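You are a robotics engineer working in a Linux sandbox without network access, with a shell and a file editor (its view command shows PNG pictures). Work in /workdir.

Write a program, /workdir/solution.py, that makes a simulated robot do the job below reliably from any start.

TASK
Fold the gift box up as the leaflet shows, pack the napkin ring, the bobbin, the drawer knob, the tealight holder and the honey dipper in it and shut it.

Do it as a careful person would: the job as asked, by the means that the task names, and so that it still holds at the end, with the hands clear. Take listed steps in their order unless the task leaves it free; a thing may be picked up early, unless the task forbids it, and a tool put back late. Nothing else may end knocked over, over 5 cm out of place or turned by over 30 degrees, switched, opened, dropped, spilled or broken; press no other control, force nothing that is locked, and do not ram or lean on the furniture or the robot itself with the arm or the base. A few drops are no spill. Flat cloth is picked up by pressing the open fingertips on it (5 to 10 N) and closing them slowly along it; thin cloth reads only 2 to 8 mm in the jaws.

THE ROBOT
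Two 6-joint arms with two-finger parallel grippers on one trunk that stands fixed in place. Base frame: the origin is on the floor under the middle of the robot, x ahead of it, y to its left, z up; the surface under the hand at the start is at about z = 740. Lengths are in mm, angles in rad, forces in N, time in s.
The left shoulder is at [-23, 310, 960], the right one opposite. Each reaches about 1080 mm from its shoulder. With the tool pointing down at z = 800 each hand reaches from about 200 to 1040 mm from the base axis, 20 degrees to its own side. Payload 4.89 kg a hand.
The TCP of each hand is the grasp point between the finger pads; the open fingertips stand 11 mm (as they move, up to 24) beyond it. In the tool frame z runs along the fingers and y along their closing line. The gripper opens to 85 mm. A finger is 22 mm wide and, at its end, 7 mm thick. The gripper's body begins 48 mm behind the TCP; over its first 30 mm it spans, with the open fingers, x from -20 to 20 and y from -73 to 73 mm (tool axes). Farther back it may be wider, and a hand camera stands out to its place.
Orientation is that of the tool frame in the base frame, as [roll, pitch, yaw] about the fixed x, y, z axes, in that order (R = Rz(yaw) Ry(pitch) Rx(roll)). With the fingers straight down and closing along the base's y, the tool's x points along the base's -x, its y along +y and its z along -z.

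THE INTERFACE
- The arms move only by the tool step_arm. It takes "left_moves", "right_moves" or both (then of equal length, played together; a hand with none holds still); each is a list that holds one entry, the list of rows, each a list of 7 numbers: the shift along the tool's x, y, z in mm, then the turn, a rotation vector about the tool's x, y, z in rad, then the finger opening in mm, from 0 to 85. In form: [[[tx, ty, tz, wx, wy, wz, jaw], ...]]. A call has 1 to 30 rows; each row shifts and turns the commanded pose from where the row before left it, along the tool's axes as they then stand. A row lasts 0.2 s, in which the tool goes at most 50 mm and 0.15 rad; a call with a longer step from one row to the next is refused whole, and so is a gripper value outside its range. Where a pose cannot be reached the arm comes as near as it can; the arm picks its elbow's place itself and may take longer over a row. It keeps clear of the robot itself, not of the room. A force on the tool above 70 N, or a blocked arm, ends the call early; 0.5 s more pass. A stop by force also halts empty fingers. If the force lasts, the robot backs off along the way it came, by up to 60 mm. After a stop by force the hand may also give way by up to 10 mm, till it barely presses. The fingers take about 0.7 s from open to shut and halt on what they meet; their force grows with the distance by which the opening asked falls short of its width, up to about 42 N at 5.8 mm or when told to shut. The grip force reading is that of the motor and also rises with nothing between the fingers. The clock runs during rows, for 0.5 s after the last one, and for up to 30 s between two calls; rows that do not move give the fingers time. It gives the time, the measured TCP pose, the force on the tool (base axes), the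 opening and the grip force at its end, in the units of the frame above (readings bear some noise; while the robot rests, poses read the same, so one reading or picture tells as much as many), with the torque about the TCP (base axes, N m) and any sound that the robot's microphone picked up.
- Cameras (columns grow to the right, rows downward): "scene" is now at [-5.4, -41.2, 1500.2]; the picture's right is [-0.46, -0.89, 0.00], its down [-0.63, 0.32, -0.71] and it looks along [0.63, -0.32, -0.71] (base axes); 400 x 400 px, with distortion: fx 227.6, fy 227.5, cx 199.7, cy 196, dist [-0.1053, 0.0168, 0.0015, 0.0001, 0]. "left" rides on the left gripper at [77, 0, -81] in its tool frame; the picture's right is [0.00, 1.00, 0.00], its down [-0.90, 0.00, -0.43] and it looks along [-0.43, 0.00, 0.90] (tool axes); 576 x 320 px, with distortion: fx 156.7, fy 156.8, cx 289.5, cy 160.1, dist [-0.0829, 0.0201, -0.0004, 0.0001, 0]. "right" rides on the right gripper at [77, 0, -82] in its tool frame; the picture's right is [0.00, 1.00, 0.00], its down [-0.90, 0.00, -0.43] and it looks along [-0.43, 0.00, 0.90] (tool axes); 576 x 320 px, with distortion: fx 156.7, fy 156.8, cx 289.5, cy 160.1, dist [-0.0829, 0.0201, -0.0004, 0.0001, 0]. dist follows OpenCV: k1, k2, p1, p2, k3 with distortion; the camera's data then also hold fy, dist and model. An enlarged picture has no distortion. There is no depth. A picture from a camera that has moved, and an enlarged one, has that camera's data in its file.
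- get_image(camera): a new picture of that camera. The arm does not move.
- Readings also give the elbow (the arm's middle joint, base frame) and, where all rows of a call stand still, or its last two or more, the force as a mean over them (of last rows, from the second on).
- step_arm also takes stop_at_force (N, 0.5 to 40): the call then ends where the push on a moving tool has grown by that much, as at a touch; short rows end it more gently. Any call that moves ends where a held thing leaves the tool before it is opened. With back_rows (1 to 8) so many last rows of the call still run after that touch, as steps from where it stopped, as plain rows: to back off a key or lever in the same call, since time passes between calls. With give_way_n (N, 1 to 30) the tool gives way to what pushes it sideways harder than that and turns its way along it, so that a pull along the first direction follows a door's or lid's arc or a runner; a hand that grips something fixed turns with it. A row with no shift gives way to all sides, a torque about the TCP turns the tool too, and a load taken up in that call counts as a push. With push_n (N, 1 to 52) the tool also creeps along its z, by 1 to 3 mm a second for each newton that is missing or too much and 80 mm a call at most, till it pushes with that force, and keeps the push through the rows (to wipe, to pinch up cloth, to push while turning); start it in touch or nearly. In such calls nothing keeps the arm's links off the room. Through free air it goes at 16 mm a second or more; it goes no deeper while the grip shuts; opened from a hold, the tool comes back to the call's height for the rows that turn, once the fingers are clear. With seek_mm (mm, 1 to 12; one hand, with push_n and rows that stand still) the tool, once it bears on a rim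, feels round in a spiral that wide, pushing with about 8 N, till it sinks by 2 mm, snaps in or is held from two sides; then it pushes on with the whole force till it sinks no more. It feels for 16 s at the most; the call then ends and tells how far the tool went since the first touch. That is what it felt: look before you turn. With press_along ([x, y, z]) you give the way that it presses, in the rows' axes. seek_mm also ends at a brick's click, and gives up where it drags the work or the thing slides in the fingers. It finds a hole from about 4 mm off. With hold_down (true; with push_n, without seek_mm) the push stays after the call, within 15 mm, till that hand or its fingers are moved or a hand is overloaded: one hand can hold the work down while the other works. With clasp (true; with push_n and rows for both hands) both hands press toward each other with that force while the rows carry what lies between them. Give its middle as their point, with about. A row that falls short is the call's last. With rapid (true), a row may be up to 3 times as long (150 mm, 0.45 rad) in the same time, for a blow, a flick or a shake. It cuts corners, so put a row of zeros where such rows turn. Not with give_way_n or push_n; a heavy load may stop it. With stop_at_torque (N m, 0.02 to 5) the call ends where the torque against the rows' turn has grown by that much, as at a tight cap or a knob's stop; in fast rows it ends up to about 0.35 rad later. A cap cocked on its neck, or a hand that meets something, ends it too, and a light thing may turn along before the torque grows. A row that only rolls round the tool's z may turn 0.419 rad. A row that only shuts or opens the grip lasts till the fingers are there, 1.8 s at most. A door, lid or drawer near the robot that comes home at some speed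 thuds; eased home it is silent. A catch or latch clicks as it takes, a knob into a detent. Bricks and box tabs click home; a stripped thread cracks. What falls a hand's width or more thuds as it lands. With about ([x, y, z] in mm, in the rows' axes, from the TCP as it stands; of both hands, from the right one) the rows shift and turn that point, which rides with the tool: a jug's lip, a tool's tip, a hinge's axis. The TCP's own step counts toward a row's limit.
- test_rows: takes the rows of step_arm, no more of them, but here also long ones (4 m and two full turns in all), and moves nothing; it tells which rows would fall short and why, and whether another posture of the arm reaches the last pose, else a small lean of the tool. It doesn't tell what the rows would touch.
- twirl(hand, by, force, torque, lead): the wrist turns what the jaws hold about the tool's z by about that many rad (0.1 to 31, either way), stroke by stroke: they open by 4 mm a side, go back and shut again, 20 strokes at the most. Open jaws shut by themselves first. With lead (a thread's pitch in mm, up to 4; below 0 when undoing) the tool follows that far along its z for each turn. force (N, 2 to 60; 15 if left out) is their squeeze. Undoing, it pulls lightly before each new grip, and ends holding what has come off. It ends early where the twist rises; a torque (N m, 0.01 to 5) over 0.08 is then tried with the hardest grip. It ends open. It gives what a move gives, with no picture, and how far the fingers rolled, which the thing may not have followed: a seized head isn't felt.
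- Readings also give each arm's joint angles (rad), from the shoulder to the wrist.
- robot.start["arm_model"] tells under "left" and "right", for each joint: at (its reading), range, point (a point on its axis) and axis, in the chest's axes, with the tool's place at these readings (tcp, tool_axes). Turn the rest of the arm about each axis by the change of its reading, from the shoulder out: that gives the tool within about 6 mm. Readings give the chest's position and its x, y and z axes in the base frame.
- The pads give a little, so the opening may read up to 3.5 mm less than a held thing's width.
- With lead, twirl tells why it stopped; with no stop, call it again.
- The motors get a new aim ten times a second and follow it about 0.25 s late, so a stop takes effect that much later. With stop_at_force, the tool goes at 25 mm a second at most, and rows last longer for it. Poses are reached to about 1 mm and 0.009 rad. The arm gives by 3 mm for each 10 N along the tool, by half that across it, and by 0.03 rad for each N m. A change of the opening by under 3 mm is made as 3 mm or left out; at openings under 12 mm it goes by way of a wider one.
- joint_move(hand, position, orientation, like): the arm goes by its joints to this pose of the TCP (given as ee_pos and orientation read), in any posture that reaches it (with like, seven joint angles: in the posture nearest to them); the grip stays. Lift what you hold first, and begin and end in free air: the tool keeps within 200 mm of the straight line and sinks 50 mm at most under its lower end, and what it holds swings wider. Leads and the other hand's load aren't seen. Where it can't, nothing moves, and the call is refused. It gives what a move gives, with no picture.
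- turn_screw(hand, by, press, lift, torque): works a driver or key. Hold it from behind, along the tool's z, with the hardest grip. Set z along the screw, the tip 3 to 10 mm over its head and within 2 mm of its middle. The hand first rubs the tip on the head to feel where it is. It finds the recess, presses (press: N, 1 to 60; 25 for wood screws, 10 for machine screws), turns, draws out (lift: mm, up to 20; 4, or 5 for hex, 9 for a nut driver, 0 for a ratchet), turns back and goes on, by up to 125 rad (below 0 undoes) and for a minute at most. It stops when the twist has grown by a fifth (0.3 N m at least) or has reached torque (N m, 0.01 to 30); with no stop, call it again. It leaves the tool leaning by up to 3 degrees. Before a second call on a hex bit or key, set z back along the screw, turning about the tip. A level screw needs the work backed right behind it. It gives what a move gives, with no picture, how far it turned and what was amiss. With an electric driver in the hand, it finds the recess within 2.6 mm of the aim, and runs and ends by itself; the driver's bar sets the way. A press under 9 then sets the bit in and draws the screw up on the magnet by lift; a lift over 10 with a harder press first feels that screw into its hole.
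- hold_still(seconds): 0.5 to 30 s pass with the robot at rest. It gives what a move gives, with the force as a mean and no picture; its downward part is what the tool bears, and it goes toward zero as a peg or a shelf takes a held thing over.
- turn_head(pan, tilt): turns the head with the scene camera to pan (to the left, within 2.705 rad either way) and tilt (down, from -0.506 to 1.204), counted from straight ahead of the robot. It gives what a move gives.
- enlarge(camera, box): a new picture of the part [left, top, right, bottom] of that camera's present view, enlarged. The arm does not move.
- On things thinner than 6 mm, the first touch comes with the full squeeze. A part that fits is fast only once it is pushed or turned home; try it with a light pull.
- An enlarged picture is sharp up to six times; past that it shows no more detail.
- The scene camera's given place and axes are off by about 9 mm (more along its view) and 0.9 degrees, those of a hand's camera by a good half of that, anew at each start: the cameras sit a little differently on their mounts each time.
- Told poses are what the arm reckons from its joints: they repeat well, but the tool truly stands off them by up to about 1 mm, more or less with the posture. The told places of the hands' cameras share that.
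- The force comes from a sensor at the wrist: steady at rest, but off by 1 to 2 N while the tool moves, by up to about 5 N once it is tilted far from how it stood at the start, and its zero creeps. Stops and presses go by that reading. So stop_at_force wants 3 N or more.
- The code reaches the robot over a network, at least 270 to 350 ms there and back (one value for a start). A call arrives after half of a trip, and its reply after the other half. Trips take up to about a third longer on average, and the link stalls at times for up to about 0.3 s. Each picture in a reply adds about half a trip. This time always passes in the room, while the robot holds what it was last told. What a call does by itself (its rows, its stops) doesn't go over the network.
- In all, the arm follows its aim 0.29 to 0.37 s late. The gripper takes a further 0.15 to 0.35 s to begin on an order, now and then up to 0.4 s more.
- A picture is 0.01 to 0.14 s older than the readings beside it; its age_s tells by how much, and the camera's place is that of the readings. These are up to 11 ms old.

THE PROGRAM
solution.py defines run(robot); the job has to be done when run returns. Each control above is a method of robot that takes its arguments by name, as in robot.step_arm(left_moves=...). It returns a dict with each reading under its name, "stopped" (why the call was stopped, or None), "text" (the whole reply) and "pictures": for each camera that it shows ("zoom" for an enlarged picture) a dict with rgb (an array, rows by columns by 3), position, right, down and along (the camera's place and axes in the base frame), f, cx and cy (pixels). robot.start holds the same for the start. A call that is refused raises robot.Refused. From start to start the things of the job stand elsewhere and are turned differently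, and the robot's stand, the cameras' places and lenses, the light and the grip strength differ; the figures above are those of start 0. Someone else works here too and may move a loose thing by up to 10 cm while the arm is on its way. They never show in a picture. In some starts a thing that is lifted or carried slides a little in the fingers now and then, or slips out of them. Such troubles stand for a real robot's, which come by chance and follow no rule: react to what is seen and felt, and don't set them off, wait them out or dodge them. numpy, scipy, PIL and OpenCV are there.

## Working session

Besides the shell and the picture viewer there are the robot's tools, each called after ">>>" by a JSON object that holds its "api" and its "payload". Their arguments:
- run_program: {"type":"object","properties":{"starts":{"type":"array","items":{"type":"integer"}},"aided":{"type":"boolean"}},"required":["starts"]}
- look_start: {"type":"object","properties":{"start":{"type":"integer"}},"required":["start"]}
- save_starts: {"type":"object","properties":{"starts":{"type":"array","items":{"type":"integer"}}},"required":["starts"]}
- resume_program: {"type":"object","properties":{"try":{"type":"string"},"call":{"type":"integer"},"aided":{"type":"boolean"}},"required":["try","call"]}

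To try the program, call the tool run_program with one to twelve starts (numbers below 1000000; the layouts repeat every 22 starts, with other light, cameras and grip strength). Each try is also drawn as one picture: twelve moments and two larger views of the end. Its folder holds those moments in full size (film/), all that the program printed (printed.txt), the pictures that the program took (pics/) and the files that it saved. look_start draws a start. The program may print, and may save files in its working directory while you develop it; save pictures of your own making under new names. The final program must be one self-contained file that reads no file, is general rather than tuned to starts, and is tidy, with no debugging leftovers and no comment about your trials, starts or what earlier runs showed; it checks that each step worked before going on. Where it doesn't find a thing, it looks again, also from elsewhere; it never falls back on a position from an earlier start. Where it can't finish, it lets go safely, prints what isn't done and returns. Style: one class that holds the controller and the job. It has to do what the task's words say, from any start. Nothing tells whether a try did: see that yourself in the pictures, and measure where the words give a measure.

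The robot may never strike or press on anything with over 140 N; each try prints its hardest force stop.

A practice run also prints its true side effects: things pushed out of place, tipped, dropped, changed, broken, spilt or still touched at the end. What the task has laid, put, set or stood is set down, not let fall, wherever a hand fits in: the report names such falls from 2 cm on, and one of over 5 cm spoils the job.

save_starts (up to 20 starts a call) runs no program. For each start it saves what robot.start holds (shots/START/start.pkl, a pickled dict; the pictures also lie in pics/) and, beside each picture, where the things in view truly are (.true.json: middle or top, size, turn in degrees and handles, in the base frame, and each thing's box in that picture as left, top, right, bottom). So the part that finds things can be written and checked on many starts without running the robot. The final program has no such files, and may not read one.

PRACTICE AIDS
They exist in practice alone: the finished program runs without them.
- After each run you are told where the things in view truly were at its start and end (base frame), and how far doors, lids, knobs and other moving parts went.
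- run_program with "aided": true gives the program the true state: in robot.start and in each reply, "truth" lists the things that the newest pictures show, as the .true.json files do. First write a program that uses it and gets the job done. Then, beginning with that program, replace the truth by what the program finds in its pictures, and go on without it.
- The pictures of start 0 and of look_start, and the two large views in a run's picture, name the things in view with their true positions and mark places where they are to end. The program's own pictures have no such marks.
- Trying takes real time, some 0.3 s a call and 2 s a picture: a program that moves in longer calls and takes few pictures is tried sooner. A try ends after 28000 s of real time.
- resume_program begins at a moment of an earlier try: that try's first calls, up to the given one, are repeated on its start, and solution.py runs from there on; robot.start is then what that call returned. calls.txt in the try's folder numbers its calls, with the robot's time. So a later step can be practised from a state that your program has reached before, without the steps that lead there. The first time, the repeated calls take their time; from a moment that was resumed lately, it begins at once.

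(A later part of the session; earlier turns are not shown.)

View /workdir/my/a.png

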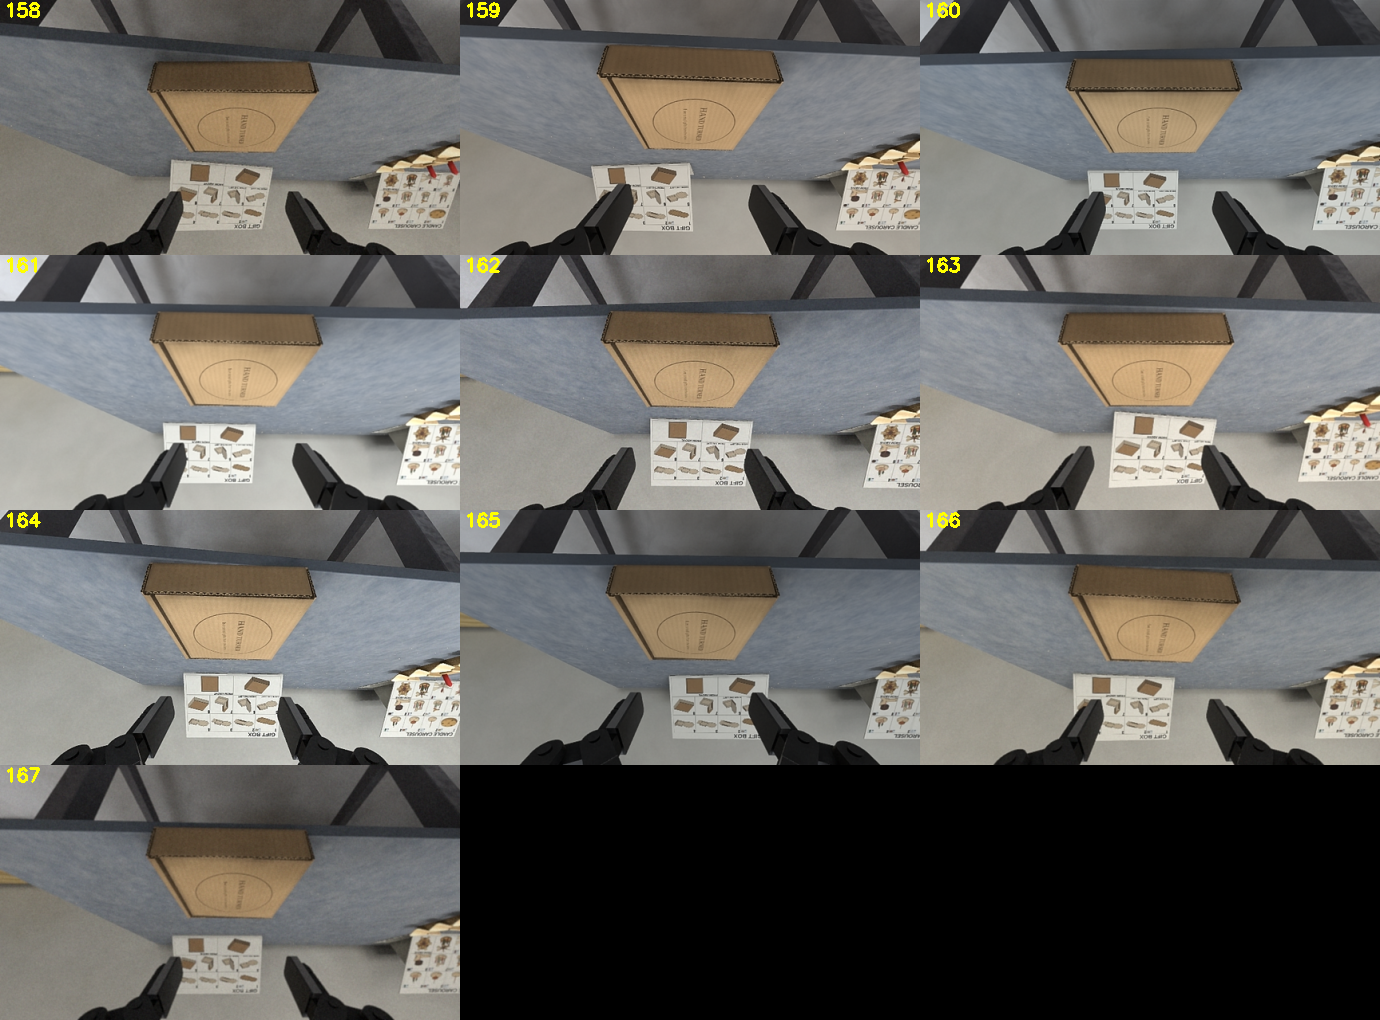

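View /workdir/my/b.png

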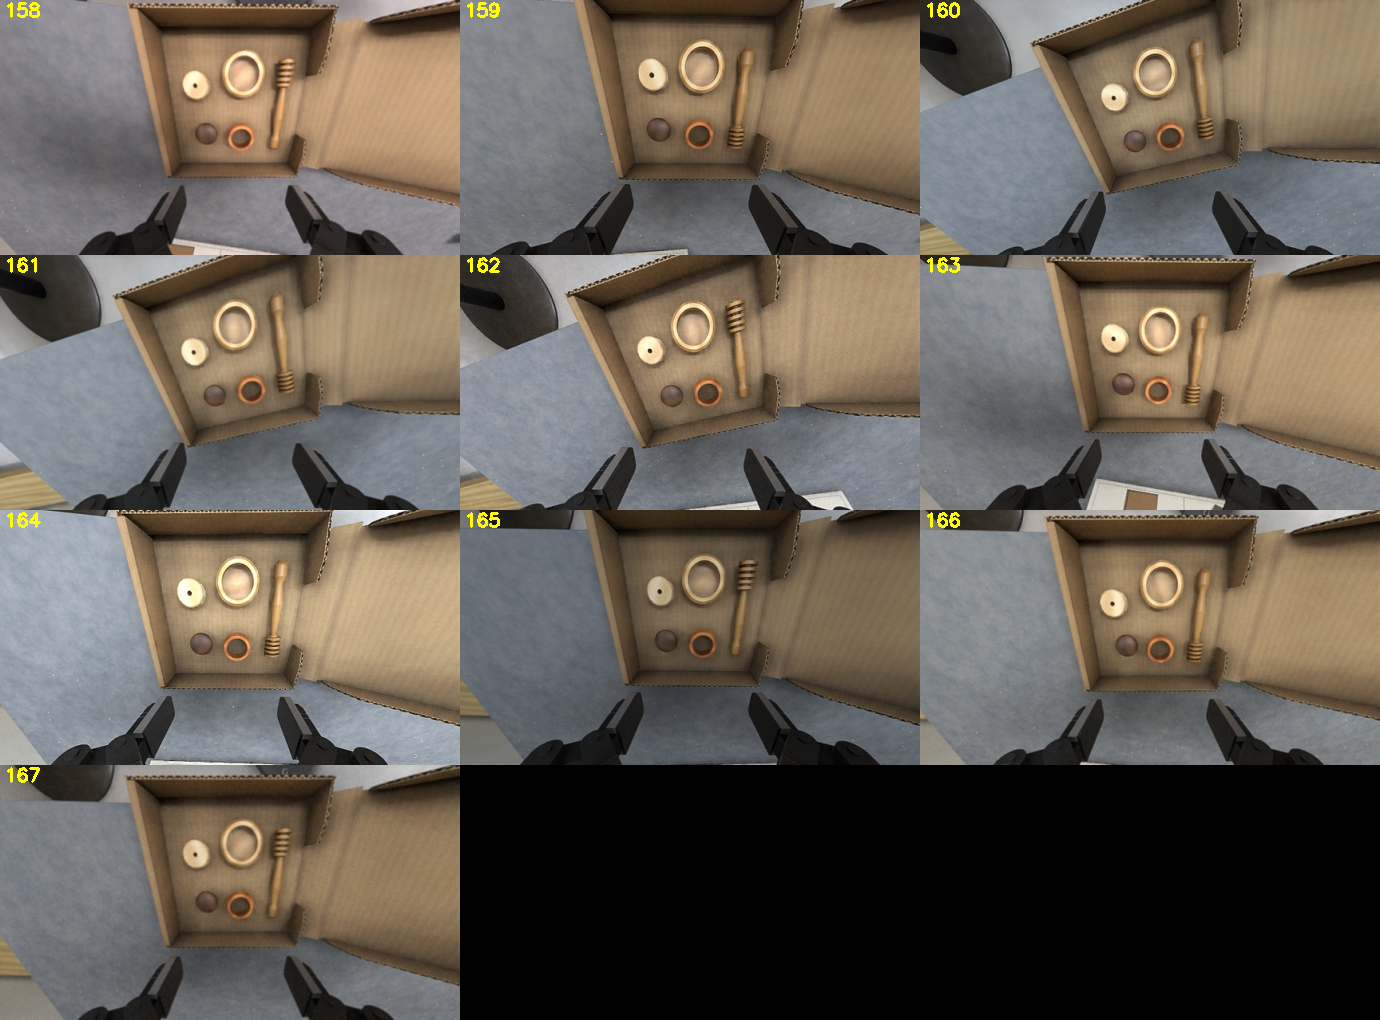

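```bash
cd /workdir; sed -n 1925,1993p solution.py; grep -n "is not where it was" solution.py; head -5 runs/124_start152/calls.txt | cut -c1-250
```

```text
    def shut(self):
        """Shuts the box once all the things are seen in it; returns whether it is shut."""
        if self.folds["lid"] < 30:
            view = self.peer()
            for name in THINGS:
                if name not in self.things or self.refind(name, [view]) == np.inf:
                    self.find_things([name])
            if not all([self.pack(name) for name in THINGS]):
                return False
            self.inspect()
            if not self.fold("back wall"):
                return False
        if self.folds["back wall"] + self.folds["lid"] < 174:
            self.clear_way()
            self.shut_lid()
        return self.folds["back wall"] + self.folds["lid"] >= 174

    def release(self):
        """Sets down what a hand holds, opens the fingers that are on the card and lifts both hands off the box."""
        for hand in HANDS:
            self.resync(hand)
            if self.is_holding(hand):
                self.stroke(hand, (5, shifted(self.aimed(hand), (20 - self.pose(hand)[0][2]) * UP)), stop_at_force=4)
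            if self.reading[hand + "_opening"] > 1.5:
                self.play({hand: [(*self.aimed(hand)[:2], min(85, self.reading[hand + "_opening"] + 45))] * 5})
        self.let_go()

    def achieve(self, step, panel=None):
        """Repeats a step until it has worked; after trouble it lets go and looks at the box and the panel afresh."""
        trouble = None
        for tries in range(7):
            try:
                if trouble:
                    self.release()
                if trouble and self.edge:
                    before = self.corners()
                    self.inspect({panel: self.folds[panel]} if panel else {}, crease_of(panel)[0][1] if panel else 0)
                    self.trusting = isinstance(trouble, Astray) and self.shift_from(before) < 4
                    if tries in (2, 4) and self.things and not self.trusting:
                        self.place_blank()
                trouble, self.whim = None, 2.5 * tries
                if step():
                    return True
            except (Trouble, ValueError, self.robot.Refused) as error:
                trouble = error
                print(f"Trying again: {error}.")
        return False

    def steps(self):
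        """What has to be done, in its order: a description, the step, and the panel that it moves."""
        steps = [("find the blank and the things", self.find_all, None)]
        steps += [(f"fold the {name}", functools.partial(self.fold, name), name) for name in (*FOLDS, "back wall")]
        steps += [(f"pack the {name}", functools.partial(self.pack, name), None) for name in THINGS]
        return steps + [("shut the lid", self.shut, "lid")]

    def run(self):
        steps = self.steps()
        while steps and self.achieve(*steps[0][1:]):
            steps.pop(0)
        try:
            self.release()
            self.travel({hand: self.resting(hand) for hand in HANDS})
        except (Trouble, self.robot.Refused) as error:
            print(f"The hands stay where they are: {error}.")
        print("Not done: " + "; ".join(step[0] for step in steps) if steps else "The box is folded, packed and shut.")


def run(robot):
    GiftBoxJob(robot).run()
1077:            raise Astray("the box is not where it was")
1 0.2 s enlarge
2 0.7 s enlarge
3 1.1 s enlarge
4 7.1 s step_arm
5 7.4 s enlarge
```

View /workdir/runs/124_start152/film.png

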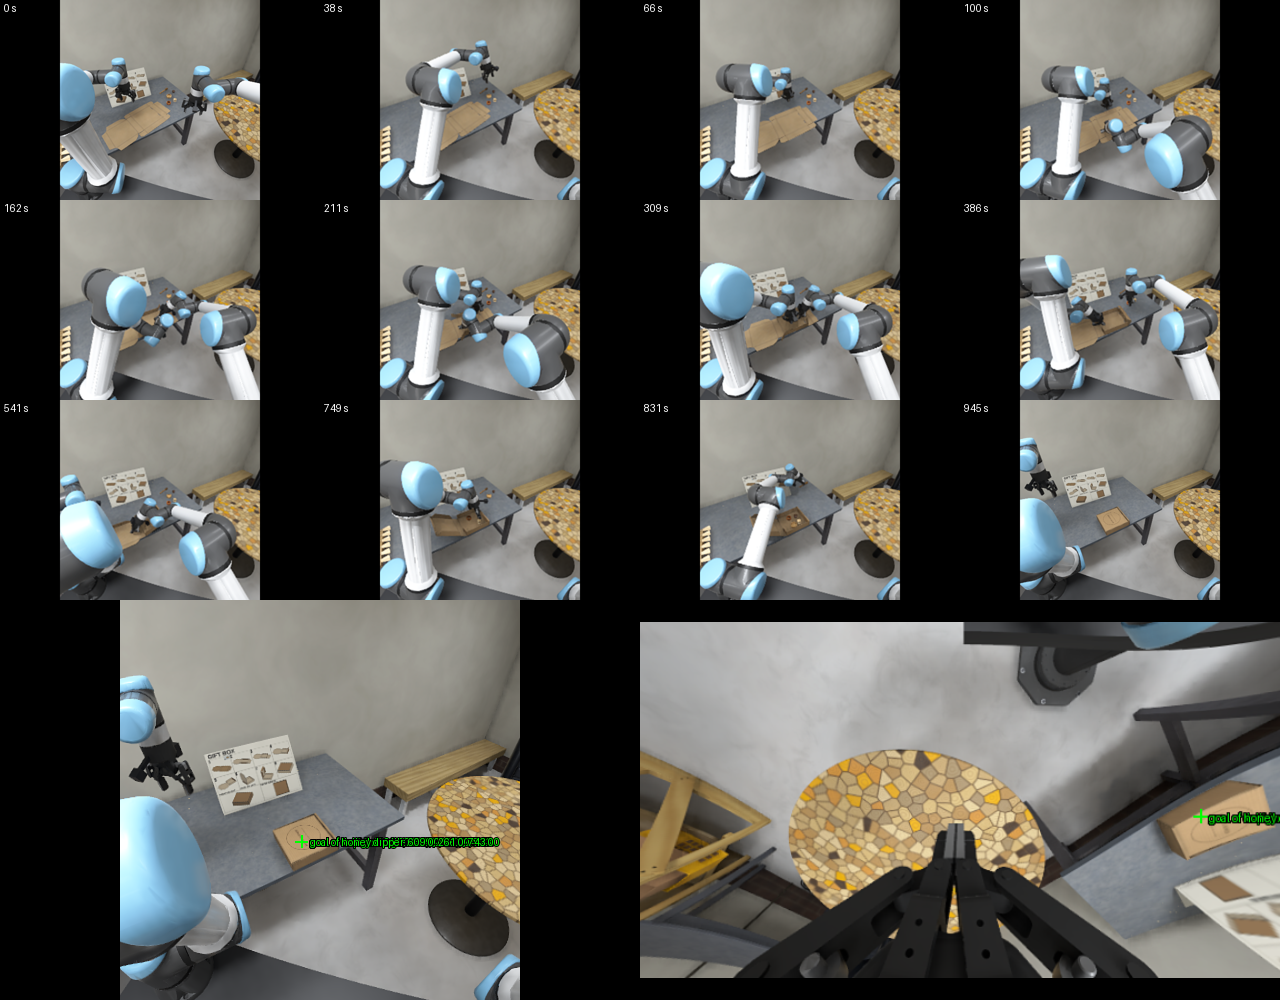

